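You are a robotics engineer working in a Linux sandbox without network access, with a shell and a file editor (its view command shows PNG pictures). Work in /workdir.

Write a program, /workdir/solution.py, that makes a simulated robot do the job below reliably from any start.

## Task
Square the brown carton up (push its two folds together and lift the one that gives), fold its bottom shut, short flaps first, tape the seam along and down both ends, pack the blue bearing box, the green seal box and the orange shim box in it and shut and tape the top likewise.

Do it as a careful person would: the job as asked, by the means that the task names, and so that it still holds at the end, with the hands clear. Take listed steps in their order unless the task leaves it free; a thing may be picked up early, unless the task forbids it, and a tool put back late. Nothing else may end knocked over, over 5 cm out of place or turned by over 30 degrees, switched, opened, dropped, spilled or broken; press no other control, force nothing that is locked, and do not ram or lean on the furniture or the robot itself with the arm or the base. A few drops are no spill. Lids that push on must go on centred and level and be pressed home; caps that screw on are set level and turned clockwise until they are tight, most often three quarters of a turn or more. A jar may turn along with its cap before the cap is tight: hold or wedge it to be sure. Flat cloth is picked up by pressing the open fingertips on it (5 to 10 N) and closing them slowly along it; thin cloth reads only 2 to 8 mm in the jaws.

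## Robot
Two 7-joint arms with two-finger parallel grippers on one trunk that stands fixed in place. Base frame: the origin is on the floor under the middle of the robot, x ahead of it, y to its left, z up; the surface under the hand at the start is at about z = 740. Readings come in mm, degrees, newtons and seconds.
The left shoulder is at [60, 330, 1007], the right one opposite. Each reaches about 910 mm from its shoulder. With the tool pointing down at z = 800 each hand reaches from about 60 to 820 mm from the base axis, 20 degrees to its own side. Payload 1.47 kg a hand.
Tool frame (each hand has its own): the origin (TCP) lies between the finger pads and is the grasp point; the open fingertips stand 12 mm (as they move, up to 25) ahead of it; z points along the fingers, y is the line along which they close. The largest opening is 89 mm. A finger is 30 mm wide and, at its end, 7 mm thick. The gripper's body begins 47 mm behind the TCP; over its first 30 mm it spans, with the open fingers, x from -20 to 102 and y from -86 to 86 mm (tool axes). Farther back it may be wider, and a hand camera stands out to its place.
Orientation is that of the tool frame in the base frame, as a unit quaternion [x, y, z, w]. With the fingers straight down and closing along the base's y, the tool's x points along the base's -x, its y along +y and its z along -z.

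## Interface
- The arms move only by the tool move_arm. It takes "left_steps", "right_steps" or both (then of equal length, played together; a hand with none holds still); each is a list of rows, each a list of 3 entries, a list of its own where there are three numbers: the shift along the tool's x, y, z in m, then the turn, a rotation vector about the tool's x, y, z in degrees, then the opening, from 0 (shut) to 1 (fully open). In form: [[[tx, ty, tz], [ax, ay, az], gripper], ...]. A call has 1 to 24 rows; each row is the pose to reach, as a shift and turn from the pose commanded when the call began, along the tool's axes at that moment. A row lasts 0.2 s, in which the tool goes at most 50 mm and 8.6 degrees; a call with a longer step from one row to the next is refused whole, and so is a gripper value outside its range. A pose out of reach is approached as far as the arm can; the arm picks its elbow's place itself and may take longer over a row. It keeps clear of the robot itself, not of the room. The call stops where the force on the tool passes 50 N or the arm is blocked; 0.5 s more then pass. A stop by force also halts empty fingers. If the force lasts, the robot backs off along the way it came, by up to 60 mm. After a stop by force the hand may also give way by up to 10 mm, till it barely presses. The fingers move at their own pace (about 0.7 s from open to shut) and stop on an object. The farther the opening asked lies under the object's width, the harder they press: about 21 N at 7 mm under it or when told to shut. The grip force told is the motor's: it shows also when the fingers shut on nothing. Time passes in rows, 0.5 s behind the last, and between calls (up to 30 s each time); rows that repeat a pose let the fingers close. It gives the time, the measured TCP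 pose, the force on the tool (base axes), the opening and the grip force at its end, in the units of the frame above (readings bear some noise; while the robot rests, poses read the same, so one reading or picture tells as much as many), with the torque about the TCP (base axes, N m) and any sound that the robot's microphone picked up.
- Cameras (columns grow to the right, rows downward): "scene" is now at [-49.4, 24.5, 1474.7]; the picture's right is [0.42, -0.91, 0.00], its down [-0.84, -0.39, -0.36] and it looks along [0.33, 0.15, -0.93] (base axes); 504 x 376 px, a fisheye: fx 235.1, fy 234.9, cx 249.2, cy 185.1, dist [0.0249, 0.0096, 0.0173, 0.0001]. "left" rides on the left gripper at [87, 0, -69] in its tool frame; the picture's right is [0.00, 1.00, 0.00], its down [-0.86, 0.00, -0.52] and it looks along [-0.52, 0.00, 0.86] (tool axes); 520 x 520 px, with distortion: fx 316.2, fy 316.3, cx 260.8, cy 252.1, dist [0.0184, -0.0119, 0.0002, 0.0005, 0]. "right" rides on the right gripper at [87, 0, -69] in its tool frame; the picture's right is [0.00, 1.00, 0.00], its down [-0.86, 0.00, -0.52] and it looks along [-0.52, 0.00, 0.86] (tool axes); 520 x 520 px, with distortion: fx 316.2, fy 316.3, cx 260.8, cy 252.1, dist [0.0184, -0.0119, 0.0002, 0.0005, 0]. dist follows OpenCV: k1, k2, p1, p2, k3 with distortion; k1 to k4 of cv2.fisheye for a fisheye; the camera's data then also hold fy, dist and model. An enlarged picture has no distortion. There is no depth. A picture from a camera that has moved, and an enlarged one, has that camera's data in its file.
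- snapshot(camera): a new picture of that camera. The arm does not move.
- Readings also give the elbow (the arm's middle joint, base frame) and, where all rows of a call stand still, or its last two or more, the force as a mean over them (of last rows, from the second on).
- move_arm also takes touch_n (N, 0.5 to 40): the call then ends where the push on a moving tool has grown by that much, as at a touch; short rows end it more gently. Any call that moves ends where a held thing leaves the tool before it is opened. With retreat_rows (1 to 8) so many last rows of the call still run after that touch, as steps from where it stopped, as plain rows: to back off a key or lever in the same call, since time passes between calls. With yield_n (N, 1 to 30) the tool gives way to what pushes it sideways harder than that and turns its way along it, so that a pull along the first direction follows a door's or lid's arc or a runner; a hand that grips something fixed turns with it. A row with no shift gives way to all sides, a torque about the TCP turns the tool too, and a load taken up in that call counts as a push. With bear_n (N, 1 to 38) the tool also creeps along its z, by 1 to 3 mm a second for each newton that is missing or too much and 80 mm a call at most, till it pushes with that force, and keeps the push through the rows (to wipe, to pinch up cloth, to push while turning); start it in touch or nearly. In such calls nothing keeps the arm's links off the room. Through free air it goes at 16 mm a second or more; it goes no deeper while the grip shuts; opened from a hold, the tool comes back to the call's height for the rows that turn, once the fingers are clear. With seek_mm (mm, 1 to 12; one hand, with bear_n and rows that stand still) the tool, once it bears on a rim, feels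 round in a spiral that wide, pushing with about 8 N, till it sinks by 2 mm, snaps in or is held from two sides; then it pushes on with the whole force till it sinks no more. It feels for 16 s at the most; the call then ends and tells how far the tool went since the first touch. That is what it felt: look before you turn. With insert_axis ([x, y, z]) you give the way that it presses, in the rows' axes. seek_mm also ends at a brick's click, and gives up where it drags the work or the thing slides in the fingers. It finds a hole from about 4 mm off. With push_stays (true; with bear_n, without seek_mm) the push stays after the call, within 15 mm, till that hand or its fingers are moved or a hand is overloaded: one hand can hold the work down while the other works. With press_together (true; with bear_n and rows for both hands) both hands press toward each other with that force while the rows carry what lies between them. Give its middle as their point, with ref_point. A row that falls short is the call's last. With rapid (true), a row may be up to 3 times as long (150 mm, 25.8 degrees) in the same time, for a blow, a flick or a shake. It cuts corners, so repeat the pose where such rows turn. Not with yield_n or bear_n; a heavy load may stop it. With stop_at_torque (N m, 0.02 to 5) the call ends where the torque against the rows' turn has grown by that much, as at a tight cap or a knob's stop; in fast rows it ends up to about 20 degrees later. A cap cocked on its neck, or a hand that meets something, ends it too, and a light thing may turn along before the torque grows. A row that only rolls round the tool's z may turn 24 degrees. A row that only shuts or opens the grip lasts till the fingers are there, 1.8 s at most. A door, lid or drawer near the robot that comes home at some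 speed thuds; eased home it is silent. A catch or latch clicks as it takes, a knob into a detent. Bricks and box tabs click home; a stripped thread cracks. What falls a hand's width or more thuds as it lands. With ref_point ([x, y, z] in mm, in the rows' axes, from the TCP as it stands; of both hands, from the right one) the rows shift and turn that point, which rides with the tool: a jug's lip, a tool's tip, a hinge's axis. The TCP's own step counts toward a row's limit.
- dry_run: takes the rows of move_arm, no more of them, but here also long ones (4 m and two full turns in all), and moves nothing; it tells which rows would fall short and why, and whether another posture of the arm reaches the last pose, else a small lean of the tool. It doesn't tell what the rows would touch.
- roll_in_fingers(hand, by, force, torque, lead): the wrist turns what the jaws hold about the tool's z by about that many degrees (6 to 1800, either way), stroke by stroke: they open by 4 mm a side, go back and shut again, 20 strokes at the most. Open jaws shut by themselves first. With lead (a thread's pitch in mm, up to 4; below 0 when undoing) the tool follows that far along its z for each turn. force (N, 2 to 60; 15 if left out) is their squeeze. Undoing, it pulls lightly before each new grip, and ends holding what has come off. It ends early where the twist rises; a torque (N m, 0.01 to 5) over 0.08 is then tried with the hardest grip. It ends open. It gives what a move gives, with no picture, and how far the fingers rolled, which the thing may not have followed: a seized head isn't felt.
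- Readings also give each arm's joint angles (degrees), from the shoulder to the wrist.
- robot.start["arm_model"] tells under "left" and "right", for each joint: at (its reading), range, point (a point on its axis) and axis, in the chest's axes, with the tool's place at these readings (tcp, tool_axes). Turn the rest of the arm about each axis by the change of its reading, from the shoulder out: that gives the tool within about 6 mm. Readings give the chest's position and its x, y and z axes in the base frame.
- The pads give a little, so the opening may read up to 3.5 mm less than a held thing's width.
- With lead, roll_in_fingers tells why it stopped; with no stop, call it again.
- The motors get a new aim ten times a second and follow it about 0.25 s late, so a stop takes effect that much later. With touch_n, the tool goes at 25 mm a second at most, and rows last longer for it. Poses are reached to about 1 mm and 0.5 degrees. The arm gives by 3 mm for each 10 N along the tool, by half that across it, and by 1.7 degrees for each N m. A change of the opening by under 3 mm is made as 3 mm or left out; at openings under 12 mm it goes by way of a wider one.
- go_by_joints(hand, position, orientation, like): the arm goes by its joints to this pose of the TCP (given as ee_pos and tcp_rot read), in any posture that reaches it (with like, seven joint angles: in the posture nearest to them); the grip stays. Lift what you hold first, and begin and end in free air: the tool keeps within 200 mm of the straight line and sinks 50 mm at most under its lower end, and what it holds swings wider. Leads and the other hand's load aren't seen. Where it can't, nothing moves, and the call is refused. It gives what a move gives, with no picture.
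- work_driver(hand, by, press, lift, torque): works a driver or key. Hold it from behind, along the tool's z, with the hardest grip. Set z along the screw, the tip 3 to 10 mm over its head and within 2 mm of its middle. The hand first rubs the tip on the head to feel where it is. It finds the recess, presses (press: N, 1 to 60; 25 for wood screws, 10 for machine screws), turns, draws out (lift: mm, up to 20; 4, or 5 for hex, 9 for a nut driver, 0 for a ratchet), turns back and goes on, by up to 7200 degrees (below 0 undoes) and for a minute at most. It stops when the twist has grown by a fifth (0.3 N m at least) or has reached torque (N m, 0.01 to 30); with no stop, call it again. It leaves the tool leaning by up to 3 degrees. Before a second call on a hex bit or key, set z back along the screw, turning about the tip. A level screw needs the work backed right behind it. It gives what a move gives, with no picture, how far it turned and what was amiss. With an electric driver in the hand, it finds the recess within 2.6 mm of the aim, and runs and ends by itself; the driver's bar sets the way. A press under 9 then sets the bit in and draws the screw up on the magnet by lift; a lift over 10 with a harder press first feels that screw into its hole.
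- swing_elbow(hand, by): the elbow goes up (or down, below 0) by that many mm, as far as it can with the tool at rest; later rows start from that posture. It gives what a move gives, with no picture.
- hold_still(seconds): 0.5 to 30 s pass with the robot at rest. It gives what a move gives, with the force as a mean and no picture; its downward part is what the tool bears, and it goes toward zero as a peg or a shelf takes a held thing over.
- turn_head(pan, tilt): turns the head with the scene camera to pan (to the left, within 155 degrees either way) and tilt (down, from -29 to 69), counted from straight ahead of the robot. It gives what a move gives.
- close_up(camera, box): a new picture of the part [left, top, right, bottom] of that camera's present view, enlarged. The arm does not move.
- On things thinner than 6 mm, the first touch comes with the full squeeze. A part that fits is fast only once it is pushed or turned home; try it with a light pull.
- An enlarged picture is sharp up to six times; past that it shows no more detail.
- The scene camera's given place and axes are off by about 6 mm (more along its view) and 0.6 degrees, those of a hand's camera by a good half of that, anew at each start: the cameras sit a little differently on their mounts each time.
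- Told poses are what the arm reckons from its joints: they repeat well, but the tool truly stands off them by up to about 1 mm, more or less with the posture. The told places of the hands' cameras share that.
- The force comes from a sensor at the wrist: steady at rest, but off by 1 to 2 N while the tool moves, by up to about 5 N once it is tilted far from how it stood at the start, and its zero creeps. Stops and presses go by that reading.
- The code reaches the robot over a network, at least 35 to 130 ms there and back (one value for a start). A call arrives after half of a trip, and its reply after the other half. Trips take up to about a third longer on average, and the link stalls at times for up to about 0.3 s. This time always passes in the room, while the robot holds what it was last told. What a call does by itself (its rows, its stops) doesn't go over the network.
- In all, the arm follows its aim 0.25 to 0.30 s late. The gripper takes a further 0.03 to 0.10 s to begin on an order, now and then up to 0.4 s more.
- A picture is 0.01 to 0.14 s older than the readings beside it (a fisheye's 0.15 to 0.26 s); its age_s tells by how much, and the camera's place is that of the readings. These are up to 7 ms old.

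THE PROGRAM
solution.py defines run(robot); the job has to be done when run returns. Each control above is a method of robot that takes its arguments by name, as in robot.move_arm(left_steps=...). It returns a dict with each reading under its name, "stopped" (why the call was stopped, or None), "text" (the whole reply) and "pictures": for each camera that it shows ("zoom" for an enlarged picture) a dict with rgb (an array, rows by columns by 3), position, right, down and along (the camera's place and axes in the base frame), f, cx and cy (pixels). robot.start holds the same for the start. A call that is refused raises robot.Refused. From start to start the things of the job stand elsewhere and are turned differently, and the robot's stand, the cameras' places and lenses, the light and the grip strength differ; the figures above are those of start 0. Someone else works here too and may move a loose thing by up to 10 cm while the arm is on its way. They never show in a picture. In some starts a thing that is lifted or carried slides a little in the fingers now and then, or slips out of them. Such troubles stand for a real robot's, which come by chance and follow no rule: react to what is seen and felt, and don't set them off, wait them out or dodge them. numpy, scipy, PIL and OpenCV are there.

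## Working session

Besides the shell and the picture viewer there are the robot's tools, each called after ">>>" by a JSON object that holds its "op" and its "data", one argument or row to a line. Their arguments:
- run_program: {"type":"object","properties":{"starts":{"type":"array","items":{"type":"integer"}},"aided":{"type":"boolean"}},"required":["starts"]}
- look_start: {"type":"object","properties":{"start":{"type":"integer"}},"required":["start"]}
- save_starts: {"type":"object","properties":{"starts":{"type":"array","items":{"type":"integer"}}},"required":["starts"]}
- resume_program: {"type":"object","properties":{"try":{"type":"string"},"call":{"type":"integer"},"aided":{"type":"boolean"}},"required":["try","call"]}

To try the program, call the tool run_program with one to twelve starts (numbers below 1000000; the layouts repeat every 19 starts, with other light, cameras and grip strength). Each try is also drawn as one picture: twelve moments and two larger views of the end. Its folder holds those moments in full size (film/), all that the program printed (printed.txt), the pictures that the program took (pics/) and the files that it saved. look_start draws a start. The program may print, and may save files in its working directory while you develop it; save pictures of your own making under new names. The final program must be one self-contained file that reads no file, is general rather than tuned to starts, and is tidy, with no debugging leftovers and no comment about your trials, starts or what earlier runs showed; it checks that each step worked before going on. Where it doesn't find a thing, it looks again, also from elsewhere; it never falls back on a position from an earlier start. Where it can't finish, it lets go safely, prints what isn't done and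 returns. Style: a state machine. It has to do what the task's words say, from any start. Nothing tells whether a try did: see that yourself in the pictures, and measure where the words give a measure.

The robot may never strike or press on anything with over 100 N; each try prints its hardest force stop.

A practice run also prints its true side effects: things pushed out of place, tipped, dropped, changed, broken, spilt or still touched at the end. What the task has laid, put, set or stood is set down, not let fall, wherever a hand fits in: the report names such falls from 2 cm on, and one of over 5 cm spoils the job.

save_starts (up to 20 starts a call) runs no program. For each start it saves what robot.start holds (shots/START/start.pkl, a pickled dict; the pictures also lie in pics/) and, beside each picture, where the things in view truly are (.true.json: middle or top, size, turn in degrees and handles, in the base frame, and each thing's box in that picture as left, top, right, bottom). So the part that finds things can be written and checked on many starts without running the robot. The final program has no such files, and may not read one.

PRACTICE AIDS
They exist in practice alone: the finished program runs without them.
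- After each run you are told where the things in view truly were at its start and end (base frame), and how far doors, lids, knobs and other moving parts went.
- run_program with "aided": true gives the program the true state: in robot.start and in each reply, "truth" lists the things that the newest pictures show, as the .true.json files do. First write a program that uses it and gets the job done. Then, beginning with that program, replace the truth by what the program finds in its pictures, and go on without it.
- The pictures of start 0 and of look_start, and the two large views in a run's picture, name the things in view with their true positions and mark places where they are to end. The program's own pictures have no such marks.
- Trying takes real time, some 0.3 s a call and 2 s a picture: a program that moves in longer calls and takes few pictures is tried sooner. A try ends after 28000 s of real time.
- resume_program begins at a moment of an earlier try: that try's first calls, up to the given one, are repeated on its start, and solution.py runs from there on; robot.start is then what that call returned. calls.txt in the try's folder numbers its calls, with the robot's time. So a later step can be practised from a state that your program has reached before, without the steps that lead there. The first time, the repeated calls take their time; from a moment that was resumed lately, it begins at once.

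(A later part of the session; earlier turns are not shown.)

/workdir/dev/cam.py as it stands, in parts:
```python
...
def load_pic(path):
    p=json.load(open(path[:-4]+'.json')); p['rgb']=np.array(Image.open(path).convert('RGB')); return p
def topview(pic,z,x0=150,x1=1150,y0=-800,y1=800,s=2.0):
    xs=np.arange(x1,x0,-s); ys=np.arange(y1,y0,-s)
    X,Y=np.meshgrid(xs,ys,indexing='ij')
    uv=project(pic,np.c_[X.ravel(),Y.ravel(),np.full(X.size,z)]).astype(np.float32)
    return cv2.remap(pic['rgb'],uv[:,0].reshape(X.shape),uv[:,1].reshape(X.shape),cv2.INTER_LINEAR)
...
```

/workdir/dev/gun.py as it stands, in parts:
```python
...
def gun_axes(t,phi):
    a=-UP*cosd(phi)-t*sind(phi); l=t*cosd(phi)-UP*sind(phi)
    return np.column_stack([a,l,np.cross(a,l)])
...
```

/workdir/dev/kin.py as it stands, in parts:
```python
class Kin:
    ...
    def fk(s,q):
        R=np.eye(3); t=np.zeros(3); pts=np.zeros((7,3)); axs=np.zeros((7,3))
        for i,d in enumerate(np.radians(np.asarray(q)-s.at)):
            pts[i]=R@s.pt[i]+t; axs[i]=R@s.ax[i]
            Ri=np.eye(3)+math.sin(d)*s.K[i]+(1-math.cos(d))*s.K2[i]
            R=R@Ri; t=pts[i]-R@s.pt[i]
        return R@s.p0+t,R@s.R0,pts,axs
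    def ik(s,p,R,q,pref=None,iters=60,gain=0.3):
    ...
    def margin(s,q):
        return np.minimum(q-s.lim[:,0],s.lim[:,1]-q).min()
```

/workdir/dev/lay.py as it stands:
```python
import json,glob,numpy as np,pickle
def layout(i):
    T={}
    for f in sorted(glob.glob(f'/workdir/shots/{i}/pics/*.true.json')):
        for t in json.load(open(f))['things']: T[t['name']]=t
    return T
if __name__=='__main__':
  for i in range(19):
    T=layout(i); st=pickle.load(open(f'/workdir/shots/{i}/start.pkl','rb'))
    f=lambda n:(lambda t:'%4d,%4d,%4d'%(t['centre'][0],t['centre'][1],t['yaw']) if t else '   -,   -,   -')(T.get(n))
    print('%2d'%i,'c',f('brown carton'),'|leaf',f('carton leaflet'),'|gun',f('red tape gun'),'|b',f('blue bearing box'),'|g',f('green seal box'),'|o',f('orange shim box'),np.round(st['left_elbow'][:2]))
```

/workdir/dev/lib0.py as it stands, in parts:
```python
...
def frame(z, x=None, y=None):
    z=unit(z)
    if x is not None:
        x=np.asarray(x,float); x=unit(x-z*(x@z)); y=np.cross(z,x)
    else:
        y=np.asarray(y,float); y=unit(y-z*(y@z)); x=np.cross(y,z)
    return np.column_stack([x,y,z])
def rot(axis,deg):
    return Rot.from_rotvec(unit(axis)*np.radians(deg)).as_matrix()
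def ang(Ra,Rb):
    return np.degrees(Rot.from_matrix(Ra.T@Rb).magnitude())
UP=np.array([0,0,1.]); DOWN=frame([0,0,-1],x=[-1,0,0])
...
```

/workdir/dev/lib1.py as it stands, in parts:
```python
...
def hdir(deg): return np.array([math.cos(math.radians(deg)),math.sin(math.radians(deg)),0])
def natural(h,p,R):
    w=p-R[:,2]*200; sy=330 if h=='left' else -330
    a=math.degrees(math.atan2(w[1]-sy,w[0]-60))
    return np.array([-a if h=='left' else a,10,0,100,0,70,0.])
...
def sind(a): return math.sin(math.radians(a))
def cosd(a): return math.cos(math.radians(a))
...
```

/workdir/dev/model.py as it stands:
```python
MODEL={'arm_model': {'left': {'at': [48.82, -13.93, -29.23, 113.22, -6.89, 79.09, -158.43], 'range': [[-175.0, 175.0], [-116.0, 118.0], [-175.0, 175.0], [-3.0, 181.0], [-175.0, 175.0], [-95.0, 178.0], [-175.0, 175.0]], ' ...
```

View /tmp/t.png

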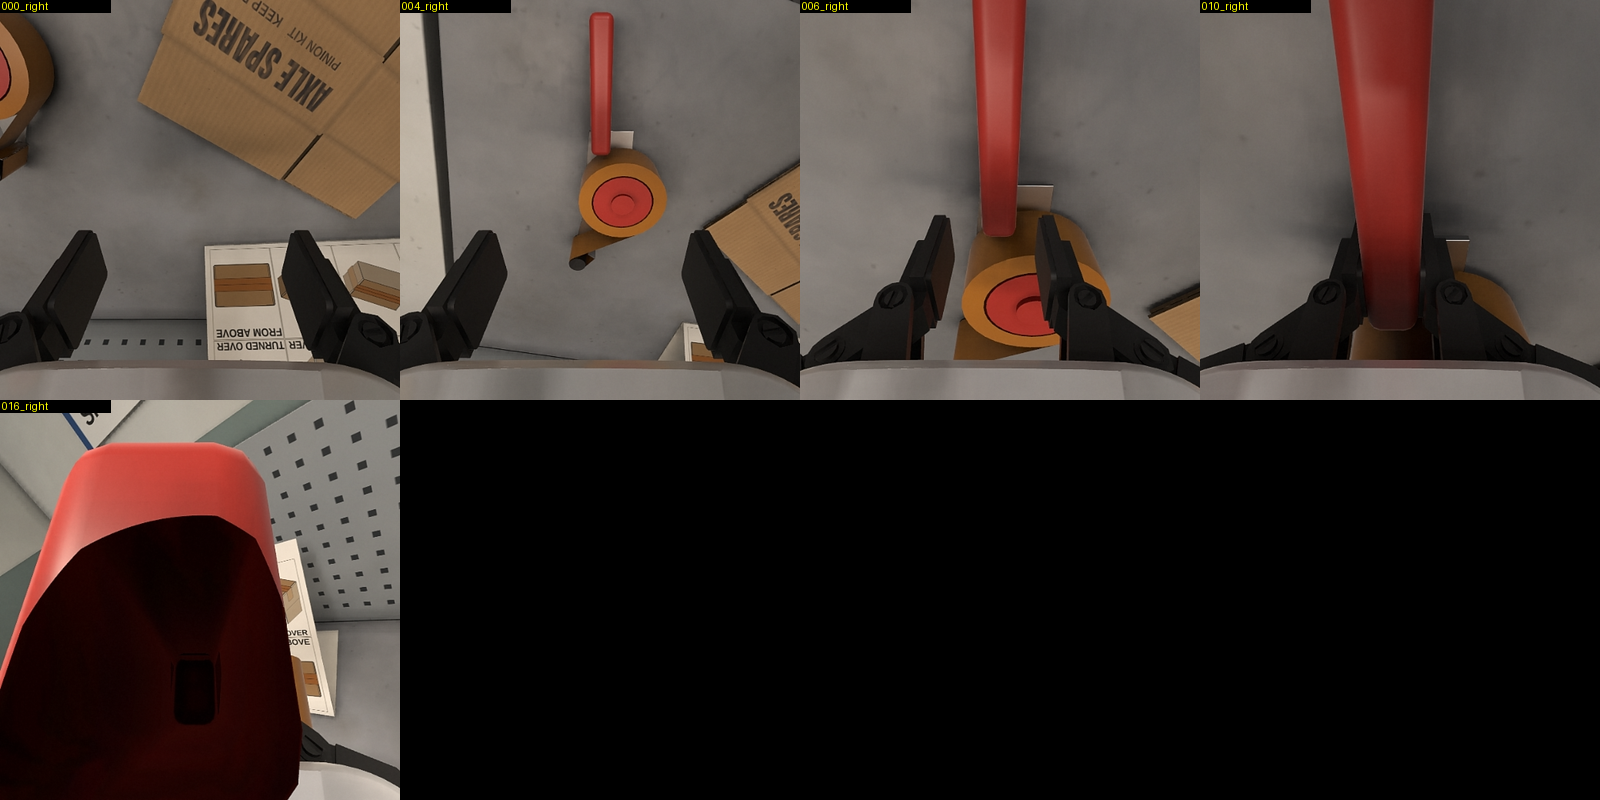

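```bash
cd /workdir/dev; cat > t2.py <<'E'
exec(''.join(open(f).read() for f in 'lib0.py kin.py cam.py model.py lib1.py gun.py'.split()))
K=Kin(MODEL,'right')
def path(C,az,psi,cam,seq,n=8,gx=-42):
    t=hdir(az); GR=frame([sind(psi),0,cosd(psi)],x=[cam,0,0]); GP=np.array([gx-141,-33,0.]); out=[]
    for a,b in zip(seq,seq[1:]):
        for f in np.linspace(0,1,n+1)[1:]:
            x,z,phi=np.array(a)*(1-f)+np.array(b)*f; A=gun_axes(t,phi)
            out.append((C+t*x+UP*z+A@GP,A@GR))
    return out
P=path(np.array([495,-30,914.]),120,33.5,-1,[(-125,-55,-45),(-125,0,-45),(-113,12,-15),(-60,12,5),(0,12,10),(50,12,20),(110,12,39)])
mid=K.lim.mean(1)
for name,pref,gain in(('none',None,0),('mid',mid,0.002),('mid',mid,0.01),('mid',mid,0.05)):
    q=np.array([97,-58,-94,129,18,14,-40.])
    for i,(p,R) in enumerate(P):
        q,e=K.ik(p,R,q,pref,iters=20,gain=gain)
        if i%16==15: print(name,gain,q.astype(int),K.fk(q)[2][3].astype(int))
print('026: expect [-15 -72 82 140 39 11 156] then [-14 -72 85 140 19 10 174]')
q=np.array([27,-22,9,139,59,7,110.])
for p,R in path(np.array([490,-39,914.]),136,31.4,1,[(-22,15,10),(40,9,15),(100,9,40),(110,10,55)],gx=-47): q,e=K.ik(p,R,q)
print(q.astype(int))
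E
python3 t2.py
```

```text
none 0 [ 75 -30 -59 136  13   7 -27] [  73 -461 1273]
none 0 [  7 -22  24 140 -17   3  17] [  -9 -317 1296]
none 0 [-28 -37  81 120 -31  27  38] [ -68 -202 1243]
mid 0.002 [ 76 -30 -60 136  11   7 -25] [  73 -464 1272]
mid 0.002 [  6 -22  25 141 -16   3  16] [ -10 -315 1295]
mid 0.002 [-28 -39  81 121 -28  26  36] [ -74 -198 1237]
mid 0.01 [ 76 -31 -61 136   8   7 -23] [  74 -467 1270]
mid 0.01 [  4 -22  28 141 -10   2  11] [ -13 -311 1294]
mid 0.01 [-29 -44  81 121 -18  24  29] [ -88 -187 1221]
mid 0.05 [ 74 -29 -58 136  16   7 -29] [  72 -458 1275]
mid 0.05 [  4 -23  29 141  -8   2  10] [ -14 -309 1294]
mid 0.05 [-29 -47  80 122 -12  23  24] [ -96 -180 1211]
026: expect [-15 -72 82 140 39 11 156] then [-14 -72 85 140 19 10 174]
[-15 -70  82 139  37   9 156]
```

```bash
cd /workdir/dev; cat > t3.py <<'E'
exec(''.join(open(f).read() for f in 'lib0.py kin.py cam.py model.py lib1.py gun.py'.split()))
import sys
from multiprocessing import Pool
K=Kin(MODEL,'right')
SEQ=[(-150,-55,-40),(-125,-55,-40),(-125,0,-40),(-113,12,-15),(-60,12,5),(0,12,10),(50,12,20),(113,12,40),(125,0,58),(125,-60,58),(125,-60,38),(160,-60,38)]
def path(C,az,psi,cam,seq=SEQ,n=4,gx=-42):
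    t=hdir(az); GR=frame([sind(psi),0,cosd(psi)],x=[cam,0,0]); GP=np.array([gx-141,-33,0.]); out=[]
    for a,b in zip(seq,seq[1:]):
        for f in np.linspace(0,1,n+1)[:-1]:
            x,z,phi=np.array(a)*(1-f)+np.array(b)*f; A=gun_axes(t,phi)
            out.append((C+t*x+UP*z+A@GP,A@GR))
    return out
def segd(a,b,c):
    d=b-a; u=np.clip((c-a)@d/(d@d),0,1); return np.linalg.norm(a+u*d-c)
def follow(q,P):
    qs=[]
    for p,R in P:
        q,e=K.ik(p,R,q,iters=15)
        if e>1.5: return None
        qs.append(q)
    return np.array(qs)
def score(qs):
    pts=[K.fk(q)[2] for q in qs]; m=np.array([-97,0])
    mast=min(min(segd(p[3][:2],p[4][:2],m),np.linalg.norm(p[2][:2]-m)) for p in pts)
    return dict(m=int(min(K.margin(q) for q in qs)),mast=int(mast),lb=int(min(np.linalg.norm(p[4][:2]-[60,330]) for p in pts)),ez=int(min(p[3][2] for p in pts)),dq=int(np.abs(np.diff(qs,axis=0)).max()))
def job(a):
    C,az,psi,cam=a; P=path(C,az,psi,cam); rng=np.random.default_rng(0); seen=[]; out=[]
    for i in range(45):
        q=np.array([0,0,0,130,0,0,0.])+rng.uniform(-1,1,7)*[100,60,100,20,170,90,170]
        q,e=K.ik(*P[0],q,iters=30)
        if e>1 or any(np.abs(q-s).max()<15 for s in seen): continue
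        seen.append(q); qs=follow(q,P)
        if qs is None: continue
        s=score(qs)
        if s['ez']>1000 and s['lb']>150 and s['mast']>150: out.append((min(s['m'],20)-s['dq']*.3+min(s['mast'],200)*.1,s,qs[0].astype(int),qs[-8].astype(int)))
    out.sort(key=lambda o:-o[0])
    return a,out
if __name__=='__main__':
    jobs=[(np.array([495,-30,914.]),az,psi,1) for az in(100,115,130,145) for psi in(0,12,24,40)]
    for a,out in Pool(2).map(job,jobs):
        print(a[1:],len(out))
        for o in out[:2]: print('    ',*o[1:])
E
export OMP_NUM_THREADS=1; time python3 t3.py
```

```text
(100, 0, 1) 0
(100, 12, 1) 3
     {'m': 10, 'mast': 172, 'lb': 218, 'ez': 1013, 'dq': 7} [  72  -87  -91  147 -163   23  -63] [ 102   41  -39   95  -77   55 -109]
     {'m': 0, 'mast': 224, 'lb': 217, 'ez': 1084, 'dq': 6} [-107   74   91  146 -175   20  -40] [ -97  -35  167   94  -90   68 -108]
(100, 24, 1) 1
     {'m': 32, 'mast': 172, 'lb': 192, 'ez': 1028, 'dq': 8} [-106   83   88  144 -130   16  -91] [ -80  -46  142   84  -60   63 -122]
(100, 40, 1) 2
     {'m': 14, 'mast': 242, 'lb': 171, 'ez': 1142, 'dq': 9} [  71  -56  -86  149  -40    2 -160] [  72   52    5   58  -71   94 -130]
     {'m': 0, 'mast': 260, 'lb': 171, 'ez': 1137, 'dq': 10} [  70  -53  -83  151  -22    1 -175] [  63   54   22   57  -83  100 -129]
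(115, 0, 1) 0
(115, 12, 1) 2
     {'m': 0, 'mast': 224, 'lb': 253, 'ez': 1065, 'dq': 7} [ -86   77   86  121 -175    0  -45] [ -96  -20  172  116 -106   63  -98]
     {'m': 0, 'mast': 224, 'lb': 253, 'ez': 1065, 'dq': 7} [  93  -77  -93  121 -175    0  -45] [  83   20   -7  116 -106   63  -98]
(115, 24, 1) 1
     {'m': 3, 'mast': 214, 'lb': 220, 'ez': 1130, 'dq': 9} [ -79   57   70  117 -119  -18  -91] [ -94  -24  171  108  -89   66 -109]
(115, 40, 1) 2
     {'m': 14, 'mast': 154, 'lb': 176, 'ez': 1021, 'dq': 8} [ -87   87   94  125  -61   35 -160] [ -69  -38  137   94  -53   62 -128]
     {'m': 0, 'mast': 204, 'lb': 175, 'ez': 1100, 'dq': 7} [  91  -71  -90  128  -38   23 -175] [  86   31   -9   93  -69   75 -122]
(130, 0, 1) 0
(130, 12, 1) 2
     {'m': 0, 'mast': 225, 'lb': 321, 'ez': 1052, 'dq': 6} [ -63   79   82   90 -175  -21  -47] [ -97   -6  175  135 -122   59  -89]
     {'m': 0, 'mast': 225, 'lb': 321, 'ez': 1052, 'dq': 6} [ 116  -79  -97   90 -175  -21  -47] [  81    6   -4  135 -122   59  -89]
(130, 24, 1) 4
     {'m': 37, 'mast': 214, 'lb': 290, 'ez': 1130, 'dq': 12} [ 132  -58 -128   79 -137  -42  -64] [  64    8   16  129 -104   63 -102]
     {'m': 25, 'mast': 166, 'lb': 194, 'ez': 1178, 'dq': 7} [ 109  -52 -100  115   43   20  113] [ 86  34   1 113  78 -69  87]
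(130, 40, 1) 0
(145, 0, 1) 0
(145, 12, 1) 5
     {'m': 25, 'mast': 256, 'lb': 421, 'ez': 1051, 'dq': 15} [ -23   72   34   44 -124  -59  -67] [ -35   27  110  155 -145   67  -99]
     {'m': 16, 'mast': 165, 'lb': 395, 'ez': 1120, 'dq': 17} [ 123  -64 -104  100   39   26  108] [139  37 -59 155  34 -60 145]
(145, 24, 1) 0
(145, 40, 1) 0
real	0m5.468s
user	0m10.112s
sys	0m0.058s
```

```bash
cd /workdir/dev; cat > t4.py <<'E'
exec(open('t3.py').read().split("def job")[0])
def swivel(q,p,R,sgn,n=60,st=5):
    out=[]; prev=None
    for i in range(n):
        pc,Rc,pts,axs=K.fk(q); J=np.vstack([np.cross(axs,pc-pts).T/200,axs.T]); v=np.linalg.svd(J)[2][-1]
        v=v*sgn*np.sign(v[0]) if prev is None else v*np.sign(v@prev)
        prev=v; q,e=K.ik(p,R,q+v*st*2,iters=10)
        if e>1 or K.margin(q)<1: break
        out.append(q)
    return out
def job(a):
    C,az,psi,cam=a; P=path(C,az,psi,cam); P2=path(C-UP*71,az,psi,cam); rng=np.random.default_rng(0); seen=[]; out=[]; i0=18
    for i in range(25):
        q=np.array([30,0,0,140,0,0,0.])+rng.uniform(-1,1,7)*[30,30,30,10,170,90,170]
        q,e=K.ik(*P[i0],q,iters=30)
        if e>1 or any(np.abs(q-s).max()<15 for s in seen): continue
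        fam=[q]+swivel(q,*P[i0],1,25)+swivel(q,*P[i0],-1,25); seen+=fam
        for q in fam:
            if K.fk(q)[2][3][2]<1050: continue
            A=follow(q,P[i0:]); B=follow(q,P[i0::-1])
            if A is None or B is None: continue
            qs=np.vstack([B[::-1],A]); s=score(qs)
            q2,e=K.ik(*P2[0],qs[0]); qs2=follow(q2,P2)
            if qs2 is None: continue
            s2=score(qs2); s={k:(max if k=='dq' else min)(s[k],s2[k]) for k in s}
            if s['ez']>950 and s['lb']>150 and s['mast']>150: out.append((min(s['m'],25)-s['dq']*.3+min(s['mast'],200)*.1,s,qs[0].astype(int),qs[-8].astype(int)))
    out.sort(key=lambda o:-o[0])
    return a,out
if __name__=='__main__':
    jobs=[(np.array([495,-30,914.]),az,psi,cam) for cam in(1,-1) for az in(100,115,130) for psi in(0,10,20,30)]
    for a,out in Pool(2).map(job,jobs):
        print(a[1:],len(out),sum(o[1]['m']>10 for o in out),*(out[0][1:] if out else ()))
E
export OMP_NUM_THREADS=1; time python3 t4.py
```

```text
(100, 0, 1) 0 0
(100, 10, 1) 0 0
(100, 20, 1) 12 0 {'m': 6, 'mast': 157, 'lb': 199, 'ez': 1021, 'dq': 8} [  74  -74  -89  142 -154   12  -60] [  85   39  -15   87  -79   70 -115]
(100, 30, 1) 2 2 {'m': 33, 'mast': 154, 'lb': 181, 'ez': 1039, 'dq': 9} [  75  -63  -93  139 -123    1  -86] [  81   44  -11   75  -69   78 -123]
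(115, 0, 1) 0 0
(115, 10, 1) 4 0 {'m': 0, 'mast': 190, 'lb': 155, 'ez': 1052, 'dq': 16} [-83  67  76 144 -28 -31 169] [-93 -46 174  97  75 -68  88]
(115, 20, 1) 9 1 {'m': 17, 'mast': 167, 'lb': 223, 'ez': 1036, 'dq': 8} [  96  -68  -99  116 -149   -9  -65] [  82   22   -5  111  -95   66 -106]
(115, 30, 1) 1 1 {'m': 16, 'mast': 152, 'lb': 200, 'ez': 1030, 'dq': 20} [  89  -80  -93  131  -66   14 -156] [  99   28  -26  103  -75   63 -115]
(130, 0, 1) 0 0
(130, 10, 1) 5 0 {'m': 6, 'mast': 161, 'lb': 301, 'ez': 991, 'dq': 8} [ 115  -79 -101   93 -160  -19  -62] [ 100    6  -23  136 -124   57  -86]
(130, 20, 1) 10 5 {'m': 25, 'mast': 185, 'lb': 285, 'ez': 1066, 'dq': 8} [ 125  -63 -118   84 -142  -35  -66] [  79    7    0  131 -109   60  -98]
(130, 30, 1) 0 0
(100, 0, -1) 0 0
(100, 10, -1) 0 0
(100, 20, -1) 25 0 {'m': 7, 'mast': 153, 'lb': 199, 'ez': 1018, 'dq': 8} [  73  -74  -89  142 -154   12  118] [ 86  39 -16  87 -78  69  64]
(100, 30, -1) 1 1 {'m': 33, 'mast': 156, 'lb': 181, 'ez': 1041, 'dq': 10} [  75  -63  -93  139 -124    0   94] [ 80  44  -8  75 -71  79  56]
(115, 0, -1) 14 0 {'m': 6, 'mast': 245, 'lb': 198, 'ez': 1122, 'dq': 9} [-13  33   0 135 -38 -80  46] [ 57  49  27 105  47 -86 -92]
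(115, 10, -1) 4 0 {'m': 9, 'mast': 202, 'lb': 153, 'ez': 1126, 'dq': 13} [  3  31 -24 130 -50 -78  63] [  60   51   28   95   59  -85 -101]
(115, 20, -1) 9 2 {'m': 18, 'mast': 164, 'lb': 223, 'ez': 1035, 'dq': 8} [  96  -68 -100  116 -148   -9  112] [ 83  23  -7 111 -94  65  73]
(115, 30, -1) 0 0
(130, 0, -1) 8 0 {'m': 8, 'mast': 217, 'lb': 304, 'ez': 1125, 'dq': 8} [  0  45 -15 107 -50 -81  68] [ 66  34  13 132  37 -83 -72]
(130, 10, -1) 12 1 {'m': 11, 'mast': 182, 'lb': 258, 'ez': 1129, 'dq': 11} [  4  46 -25 100 -60 -80  80] [ 61  35  24 126  51 -82 -83]
(130, 20, -1) 8 4 {'m': 29, 'mast': 178, 'lb': 284, 'ez': 1072, 'dq': 8} [ 126  -61 -121   84 -137  -36  110] [  84    7   -6  131 -109   59   81]
(130, 30, -1) 2 2 {'m': 20, 'mast': 173, 'lb': 261, 'ez': 975, 'dq': 19} [107 -90 -87 110 -49  32   0] [106  11 -27 125 -92  58  72]
real	0m59.388s
user	1m56.630s
sys	0m0.058s
```

```bash
cd /workdir/dev; cat > t5.py <<'E'
exec(open('t3.py').read().split("def job")[0])
from lay import layout
def interp(P,step=30,astep=6):
    out=[P[0]]
    for (p0,R0),(p1,R1) in zip(P,P[1:]):
        k=max(1,math.ceil(np.linalg.norm(p1-p0)/step),math.ceil(ang(R0,R1)/astep)); rv=Rot.from_matrix(R0.T@R1).as_rotvec()
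        out+=[(p0+(p1-p0)*j/k,R0@Rot.from_rotvec(rv*j/k).as_matrix()) for j in range(1,k+1)]
    return out
def carry(az,pitch,roll):
    z=hdir(az)*cosd(pitch)-UP*sind(pitch)
    return rot(z,roll)@frame(z,x=UP)
def lift(G,a,W1,A1):
    R=frame(-UP,x=-a); P=[(G,R)]
    for r in(10,20,30,40):
        P.append((G+UP*(29*cosd(r)+82*sind(r)-29),rot(a,-r)@R))
    P.append((G+UP*230+np.cross(a,UP)*80,rot(a,-90)@R))
    return P
if __name__=='__main__':
  az=float(sys.argv[1]); C=np.array([495,-30,914.])
  for i in(0,1,3,5,8,13,16):
    g=layout(i)['red tape gun']; a=hdir(g['yaw']); G=np.array(g['centre'])-a*42+np.cross(a,UP)*19; R=frame(-UP,x=-a)
    q=natural('right',G+UP*200,R); q[2]=-20; q[0]+=14; q[6]=150; q,e=K.ik(G+UP*200,R,q)
    P=[(G+UP*200,R)]+lift(G,a,0,0)
    def W(w,A,pitch,roll): R=carry(A,pitch,roll); return (np.array(w,float)+R[:,2]*247,R)
    P+=[W((400,-330,1180),-55,10,-60),W((400,-380,1260),-25,20,-40),W((400,-400,1260),0,20,-30),W((410,-420,1180),20,10,-25)]
    S=path(C,az,2,-1,[(-190,60,-35)]+SEQ)
    n=len(interp(P)); PP=interp(P+S[:1]); qs=follow(q,PP+S)
    if qs is None: print(i,'fail'); continue
    print(i,score(qs),len(PP),qs[len(PP)].astype(int),qs[-8].astype(int))
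    if i==0:
        for q in qs[:len(PP):4]: print('   ',q.astype(int),K.fk(q)[0].astype(int),K.fk(q)[2][3].astype(int))
E
python3 t5.py 118; python3 - <<'E'
exec(open('/workdir/dev/lib0.py').read())
a=np.array([1,0,0.]); R=rot(a,-90)@frame(-UP,x=-a); print(R)
E
```

```text
0 fail
1 fail
3 fail
5 fail
8 fail
13 fail
16 {'m': 0, 'mast': 170, 'lb': 225, 'ez': 1003, 'dq': 12} 76 [ 23  27 -50 121 -50 -78  79] [ 96  43 -19 113  62 -65 -72]
[[-1.  0.  0.]
 [ 0.  0. -1.]
 [ 0. -1. -0.]]
```

```bash
cd /workdir/dev; cat > t6.py <<'E'
exec(open('t5.py').read().split("if __name__")[0])
GUNS=[layout(i)['red tape gun'] for i in(0,1,3,5,8,13,16)]
def W(w,A,pitch,roll): R=carry(A,pitch,roll); return (np.array(w,float)+R[:,2]*247,R)
def trial(x,az,g,C=np.array([495,-30,914.]),show=False,psi=2,q3=-20):
    a=hdir(g['yaw']); G=np.array(g['centre'])-a*42+np.cross(a,UP)*19; R=frame(-UP,x=-a)
    q=natural('right',G+UP*200,R); q[2]=q3; q[0]-=q3*.7; q[6]=150; q,e=K.ik(G+UP*200,R,q)
    P=[(G+UP*200,R)]+lift(G,a,0,0)+[W(r[:3],*r[3:]) for r in x]
    S=path(C,az,psi,-1,[(-190,60,-35)]+SEQ,n=2)
    PP=interp(P+S[:1],45,8); qs=[]
    for p,R in PP+S:
        q,e=K.ik(p,R,q,iters=15); qs.append(q)
        if show and len(qs)%3==0: print('   ',q.astype(int),p.astype(int),K.fk(q)[2][3].astype(int),round(e))
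        if e>1.5: return None
    qs=np.array(qs); return score(qs),qs[len(PP)].astype(int),qs[-4].astype(int),len(PP)
if __name__=='__main__':
    x=[(400,-330,1180,-55,10,70),(400,-380,1260,-25,20,50),(400,-400,1260,0,20,40),(410,-420,1180,20,10,35)]
    print(trial(x,118,GUNS[0],show=True))
    for g in GUNS: print(trial(x,118,g))
E
python3 t6.py
```

```text
    [ -8   2 -17 127   1  49 138] [ 469 -527  889] [ 121 -355 1297] 0
    [-10  17 -15 131   9  30 132] [ 469 -527  769] [ 194 -367 1270] 0
    [  5  13 -28 139 -16  20 158] [ 469 -527  789] [ 173 -344 1282] 0
None
None
None
None
None
None
None
None
```

```bash
cd /workdir/dev; cat > t6.py <<'E'
exec(open('t5.py').read().split("if __name__")[0])
GUNS=[layout(i)['red tape gun'] for i in(0,1,3,5,8,13,16)]
def W(w,A,pitch,roll): R=carry(A,pitch,roll); return (np.array(w,float)+R[:,2]*247,R)
def trial(d,az,g,C=np.array([495,-30,914.]),show=False,psi=2,q3=-20):
    a=hdir(g['yaw']); O=np.array(g['centre']); l=np.cross(a,UP); G=O-a*42+l*19; R=frame(-UP,x=-a); H=O+a*35-l*8
    q=natural('right',G+UP*200,R); q[2]=q3; q[0]-=q3*.7; q[6]=150; q,e=K.ik(G+UP*200,R,q)
    P=[(G+UP*200,R)]
    yaw=math.degrees(math.atan2(H[1]-80+330,H[0]-60))+90+d
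    for y in np.linspace(g['yaw'],yaw,5):
        a=hdir(y); l=np.cross(a,UP); G=H-a*77+l*27; R=frame(-UP,x=-a); P.append((G,R))
    for r in(10,20,30,40):
        P.append((G+UP*(29*cosd(r)+82*sind(r)-29),rot(a,-r)@R))
    P.append((np.array([620,-430,1020.]),carry(-5,0,80)))
    S=path(C,az,psi,-1,[(-190,60,-35)]+SEQ,n=2)
    PP=interp(P+S[:1],45,8); qs=[]
    for p,R in PP+S:
        q,e=K.ik(p,R,q,iters=15); qs.append(q)
        if show and len(qs)%3==0: print('   ',q.astype(int),p.astype(int),K.fk(q)[2][3].astype(int),round(e))
        if e>1.5: return None
    qs=np.array(qs); return score(qs),qs[len(PP)].astype(int),qs[-4].astype(int),len(PP)
if __name__=='__main__':
    print(trial(0,118,GUNS[0],show=True))
    for d in(-25,0,15):
      for g in GUNS: print(d,trial(d,118,g))
E
python3 t6.py
```

```text
    [ -8   2 -17 127   1  49 138] [ 469 -527  889] [ 121 -355 1297] 0
    [-10  17 -15 131   9  30 132] [ 469 -527  769] [ 194 -367 1270] 0
    [-14  21 -11 126   7  32 114] [ 487 -545  769] [ 206 -379 1261] 0
    [-18  24  -8 120   5  35  97] [ 510 -558  769] [ 218 -391 1251] 0
    [-20  24  -5 121   4  29  86] [ 527 -562  775] [ 214 -394 1253] 0
    [-21  17  -3 134   7   7  83] [ 527 -562  795] [ 188 -385 1269] 0
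    [-32  17   8 144   9 -17  80] [ 527 -562  810] [ 180 -398 1270] 0
    [-37  17  15 150   1 -39  83] [ 550 -529  866] [ 177 -401 1271] 0
    [-34  19  17 149  -3 -59  80] [ 585 -479  943] [ 187 -399 1267] 0
    [-31  24  18 142  -9 -74  74] [ 620 -430 1020] [ 209 -402 1254] 0
    [-31  21  15 139 -25 -72  66] [ 629 -386 1051] [ 200 -399 1260] 0
    [-31  19  13 132 -43 -66  62] [ 639 -343 1083] [ 190 -395 1266] 0
    [-31  18  13 124 -57 -61  63] [ 646 -314 1104] [ 186 -393 1269] 0
    [-26  34  14 133 -44 -73  43] [ 626 -277  977] [ 251 -409 1220] 0
    [-27  23  16 136 -44 -68  49] [ 620 -266 1032] [ 212 -391 1255] 0
    [-12   0  22 150 -20 -60  14] [ 558 -149 1105] [ 113 -321 1299] 0
    [  2  -2  40 151  17 -58 -17] [ 495  -30 1111] [  88 -295 1301] 0
    [ 22  19  51 132  46 -73 -65] [ 427   97 1100] [ 162 -243 1272] 0
    [  48   42   40  109   47  -86 -101] [ 371  201 1038] [ 185 -137 1196] 0
    [ 44  45  41 114  42 -89 -86] [ 382  180 1000] [ 206 -139 1182] 0
({'m': 4, 'mast': 247, 'lb': 202, 'ez': 1161, 'dq': 21}, array([-31,  18,  13, 124, -57, -61,  63]), array([ 50,  50,  37, 108,  43, -90, -96]), 38)
-25 None
-25 None
-25 None
-25 None
-25 None
-25 None
-25 None
0 ({'m': 4, 'mast': 247, 'lb': 202, 'ez': 1161, 'dq': 21}, array([-31,  18,  13, 124, -57, -61,  63]), array([ 50,  50,  37, 108,  43, -90, -96]), 38)
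0 ({'m': 10, 'mast': 235, 'lb': 208, 'ez': 1177, 'dq': 18}, array([-10,  18,  -9, 123, -55, -66,  67]), array([ 60,  45,  24, 110,  49, -84, -89]), 41)
0 ({'m': 6, 'mast': 244, 'lb': 204, 'ez': 1166, 'dq': 20}, array([-24,  18,   5, 124, -56, -63,  64]), array([ 52,  48,  33, 109,  44, -88, -94]), 37)
0 None
0 ({'m': 0, 'mast': 242, 'lb': 205, 'ez': 1170, 'dq': 19}, array([-19,  18,   0, 124, -56, -64,  65]), array([ 55,  47,  30, 109,  46, -87, -92]), 41)
0 ({'m': 3, 'mast': 249, 'lb': 201, 'ez': 1157, 'dq': 21}, array([-37,  18,  19, 124, -57, -60,  61]), array([ 48,  51,  39, 108,  42, -91, -97]), 41)
0 ({'m': 6, 'mast': 243, 'lb': 204, 'ez': 1167, 'dq': 20}, array([-23,  18,   3, 124, -56, -63,  65]), array([ 53,  48,  32, 109,  45, -88, -93]), 37)
15 ({'m': 24, 'mast': 83, 'lb': 322, 'ez': 1003, 'dq': 17}, array([-81,  41,  73, 130, -54, -37,  34]), array([-38, -89,  97, 131,  22, -16,  12]), 41)
15 ({'m': 16, 'mast': 72, 'lb': 269, 'ez': 1069, 'dq': 19}, array([-61,  24,  47, 126, -58, -52,  54]), array([-45, -73, 113, 121,  68, -28, -41]), 41)
15 ({'m': 24, 'mast': 84, 'lb': 325, 'ez': 1000, 'dq': 22}, array([-82,  44,  77, 131, -51, -34,  29]), array([-37, -90,  96, 131,  16, -16,  18]), 37)
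15 None
15 ({'m': 0, 'mast': 73, 'lb': 285, 'ez': 1041, 'dq': 14}, array([-65,  25,  51, 127, -58, -50,  52]), array([-42, -80, 108, 124,  61, -22, -29]), 45)
15 None
15 ({'m': 23, 'mast': 80, 'lb': 311, 'ez': 1012, 'dq': 13}, array([-73,  31,  61, 128, -58, -45,  46]), array([-38, -86, 101, 129,  38, -17,  -3]), 37)
```

```bash
cd /workdir/dev; cat > t.py <<'E'
exec(''.join(open(f).read() for f in 'lib0.py cam.py'.split()))
W=[]
for i in range(19):
    pic=load_pic(f'../shots/{i}/pics/000_scene.png')
    im=topview(pic,740,150,1100,-950,650,4.0).copy(); ov=im.copy()
    for x in range(200,1100,200): cv2.line(ov,(0,int((1100-x)/4)),(500,int((1100-x)/4)),(255,255,0))
    for y in range(-800,650,200): cv2.line(ov,(int((650-y)/4),0),(int((650-y)/4),500),(255,255,0) if y else (255,0,0))
    im=cv2.addWeighted(im,.7,ov,.3,0); cv2.putText(im,str(i),(15,20),0,0.6,(255,255,0),2)
    W.append(im)
W.append(W[0]*0)
Image.fromarray(np.vstack([np.hstack(W[i:i+4]) for i in range(0,20,4)])).save('/tmp/t.png')
E
python3 t.py
```

```text
(no output)
```

View /tmp/t.png

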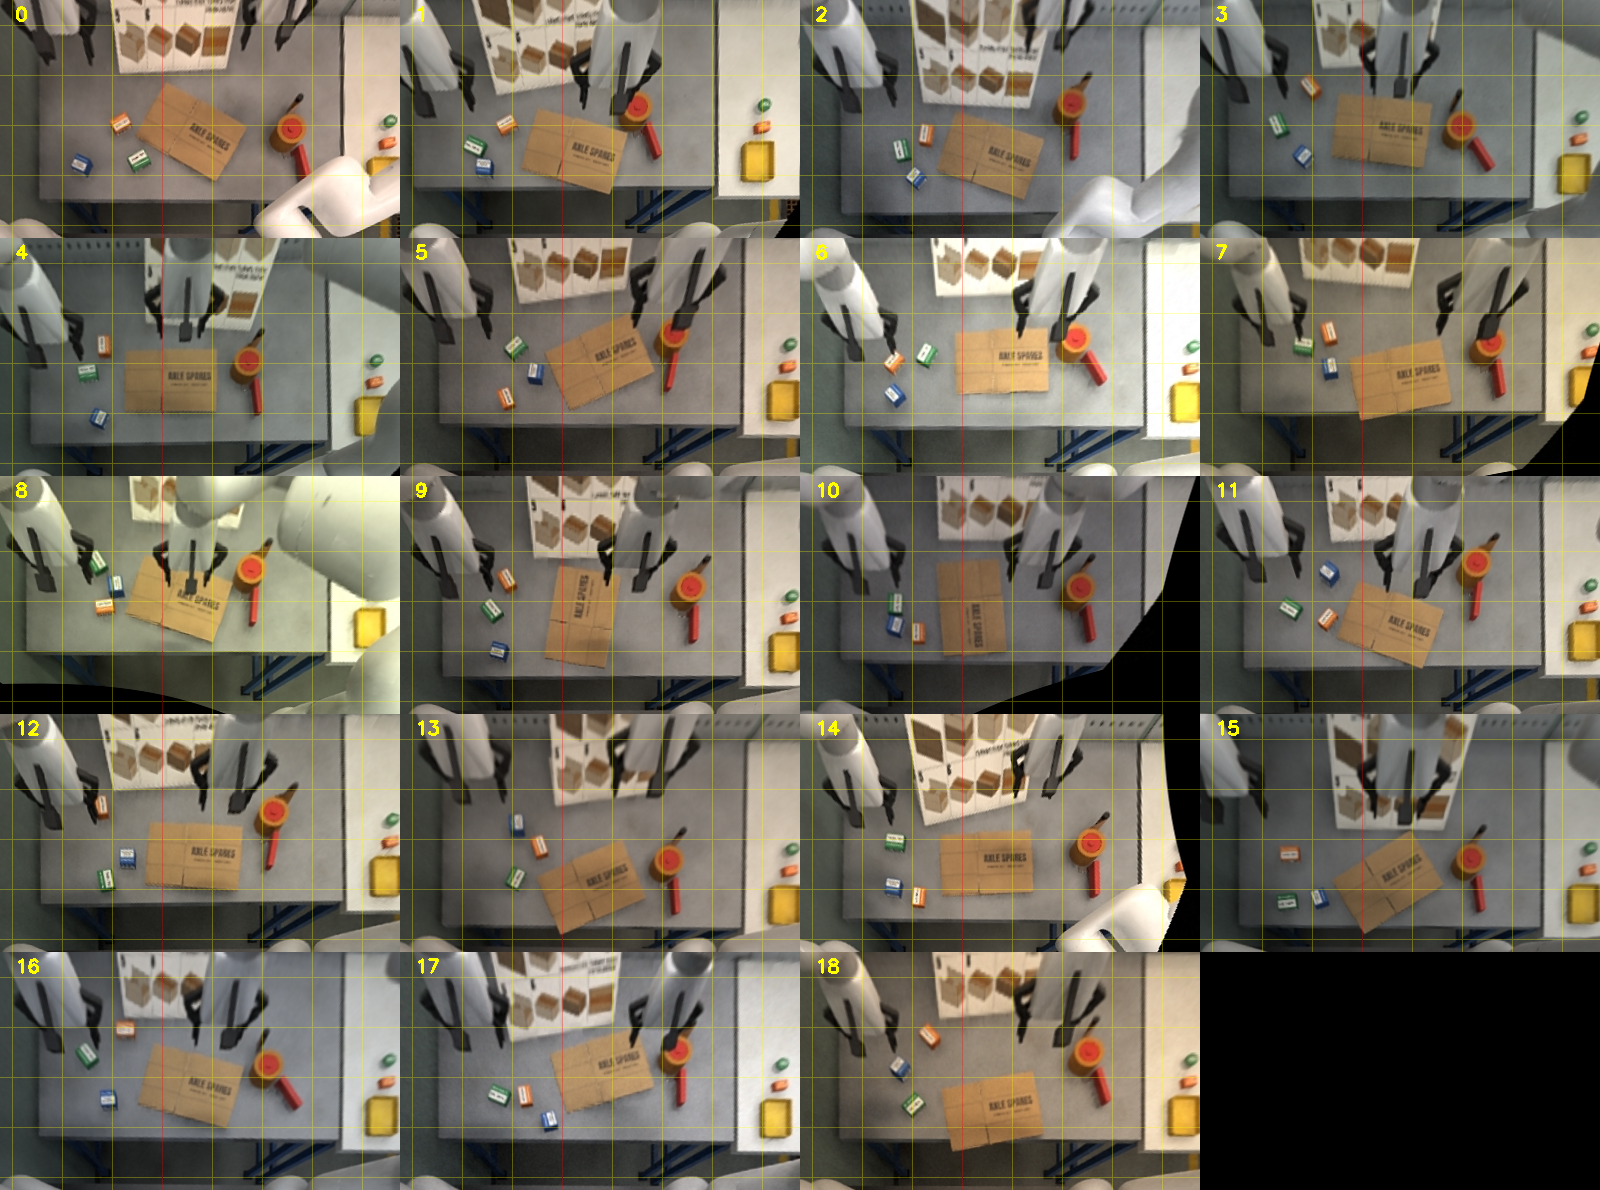

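```bash
cd /workdir/dev; cat > t6.py <<'E'
exec(open('t5.py').read().split("if __name__")[0])
exec('def swivel'+open('t4.py').read().split("def swivel")[1].split("def job")[0])
def top(q,p,R):
    fam=[q]+swivel(q,p,R,1,30,1.5)+swivel(q,p,R,-1,30,1.5)
    return max(fam,key=lambda q:K.fk(q)[2][3][2])
def tilt(G,yaw):
    a=hdir(yaw); R=frame(-UP,x=-a); P=[(G,R)]
    for r in(10,20,30,40): P.append((G+UP*(29*cosd(r)+82*sind(r)-29),rot(a,-r)@R))
    return P
def trial(G,yaw,az,C,psi,reset=False,show=False):
    P=tilt(G,yaw); q=natural('right',*P[0]); q[6]=80; q,e=K.ik(*P[0],q); q=top(q,*P[0]); q0=q
    P.append((np.array([620,-440,1020.]),carry(yaw-85,0,80)))
    S=path(C,az,psi,-1,[(-190,60,-35)]+SEQ,n=2)
    back=path(C,az,psi,-1,[(160,-60,38),(160,40,38),(113,70,38),(0,70,10),(-113,70,-15),(-190,60,-35),(-190,60,-35)],n=3)
    PP=interp(P+S[:1],45,8); qs=follow(q,PP)
    if qs is None: return None
    q=top(qs[-1],*S[0]) if reset else qs[-1]
    q2=follow(q,S+back)
    if q2 is None: return None
    q3=follow(q2[-1],PP[::-1])
    if q3 is None: return None
    return score(qs)['m'],score(q2),q0.astype(int),q2[0].astype(int),q2[len(S)-4].astype(int),q3[-1].astype(int)
if __name__=='__main__':
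    G=np.array([540,-530,769.])
    for yaw in(60,65,70,75):
        print(yaw,trial(G,yaw,118,np.array([495,-30,914.]),2))
    for z in(914,843):
      for psi in(0,8):
        for C,az in(((480,-30),118),((495,-30),118),((495,-30),125),((520,-30),118)):
            r=trial(G,65,az,np.array([*C,z]),psi); print(z,psi,C,az,r and (r[1],r[3],r[4]))
E
python3 t6.py
```

```text
60 None
65 (17, {'m': 11, 'mast': 222, 'lb': 213, 'ez': 1185, 'dq': 21}, array([-21,  26,   0, 116,   0,  36,  91]), array([  2,  19, -24, 122, -54, -70,  71]), array([ 70,  43,  11, 111,  53, -79, -83]), array([-41,  28,  19, 116, -15,  37, 102]))
70 (18, {'m': 5, 'mast': 242, 'lb': 203, 'ez': 1164, 'dq': 27}, array([-22,  26,   0, 116,   0,  36,  87]), array([-27,  18,   8, 124, -56, -63,  64]), array([ 51,  49,  35, 108,  44, -89, -94]), array([-39,  27,  16, 116, -13,  37,  96]))
75 (19, {'m': 2, 'mast': 248, 'lb': 199, 'ez': 1152, 'dq': 42}, array([-22,  26,   0, 116,   0,  36,  82]), array([-53,  21,  38, 125, -58, -55,  57]), array([ 46,  52,  42, 108,  40, -92, -99]), array([-54,  31,  33, 115, -26,  40, 100]))
914 0 (480, -30) 118 ({'m': 7, 'mast': 215, 'lb': 218, 'ez': 1186, 'dq': 20}, array([  3,  17, -25, 127, -51, -72,  67]), array([ 71,  42,  12, 113,  52, -81, -82]))
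914 0 (495, -30) 118 ({'m': 9, 'mast': 222, 'lb': 224, 'ez': 1186, 'dq': 20}, array([  3,  20, -24, 124, -51, -71,  68]), array([ 72,  42,   8, 113,  51, -78, -80]))
914 0 (495, -30) 125 ({'m': 11, 'mast': 216, 'lb': 271, 'ez': 1190, 'dq': 20}, array([  1,  28, -23, 109, -56, -73,  76]), array([ 72,  37,   8, 125,  44, -80, -73]))
914 0 (520, -30) 118 ({'m': 11, 'mast': 231, 'lb': 237, 'ez': 1185, 'dq': 20}, array([  2,  24, -24, 118, -50, -70,  71]), array([ 74,  42,   2, 112,  50, -74, -77]))
914 8 (480, -30) 118 ({'m': 8, 'mast': 220, 'lb': 175, 'ez': 1171, 'dq': 28}, array([  0,  17, -24, 121, -64, -67,  77]), array([ 61,  47,  28, 104,  56, -86, -95]))
914 8 (495, -30) 118 ({'m': 12, 'mast': 225, 'lb': 181, 'ez': 1175, 'dq': 30}, array([  0,  19, -24, 117, -64, -67,  78]), array([ 63,  46,  23, 104,  57, -82, -93]))
914 8 (495, -30) 125 ({'m': 11, 'mast': 207, 'lb': 229, 'ez': 1198, 'dq': 35}, array([ -1,  28, -22, 102, -68, -70,  86]), array([ 62,  39,  23, 118,  52, -82, -86]))
914 8 (520, -30) 118 ({'m': 16, 'mast': 234, 'lb': 193, 'ez': 1179, 'dq': 29}, array([  0,  23, -23, 111, -64, -66,  81]), array([ 67,  44,  14, 104,  58, -77, -90]))
843 0 (480, -30) 118 None
843 0 (495, -30) 118 ({'m': 1, 'mast': 201, 'lb': 241, 'ez': 1139, 'dq': 16}, array([  5,  31, -26, 125, -44, -80,  62]), array([ 84,  53,  -6, 110,  54, -76, -68]))
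843 0 (495, -30) 125 ({'m': 4, 'mast': 200, 'lb': 288, 'ez': 1136, 'dq': 17}, array([  4,  38, -25, 111, -49, -80,  70]), array([ 85,  49,  -7, 122,  46, -80, -60]))
843 0 (520, -30) 118 ({'m': 4, 'mast': 203, 'lb': 254, 'ez': 1135, 'dq': 16}, array([  5,  34, -26, 119, -44, -78,  65]), array([ 84,  54, -10, 109,  52, -73, -65]))
843 8 (480, -30) 118 ({'m': 7, 'mast': 194, 'lb': 192, 'ez': 1141, 'dq': 25}, array([  2,  26, -27, 124, -57, -75,  67]), array([ 82,  53,   1, 104,  65, -76, -79]))
843 8 (495, -30) 118 ({'m': 8, 'mast': 197, 'lb': 198, 'ez': 1140, 'dq': 24}, array([  2,  28, -26, 121, -56, -74,  69]), array([ 83,  53,  -1, 103,  64, -74, -78]))
843 8 (495, -30) 125 ({'m': 11, 'mast': 193, 'lb': 248, 'ez': 1150, 'dq': 24}, array([  1,  36, -25, 106, -61, -76,  77]), array([ 84,  47,  -2, 117,  56, -76, -69]))
843 8 (520, -30) 118 ({'m': 11, 'mast': 199, 'lb': 210, 'ez': 1137, 'dq': 23}, array([  1,  32, -25, 114, -56, -73,  72]), array([ 84,  53,  -7, 103,  64, -69, -76]))
```

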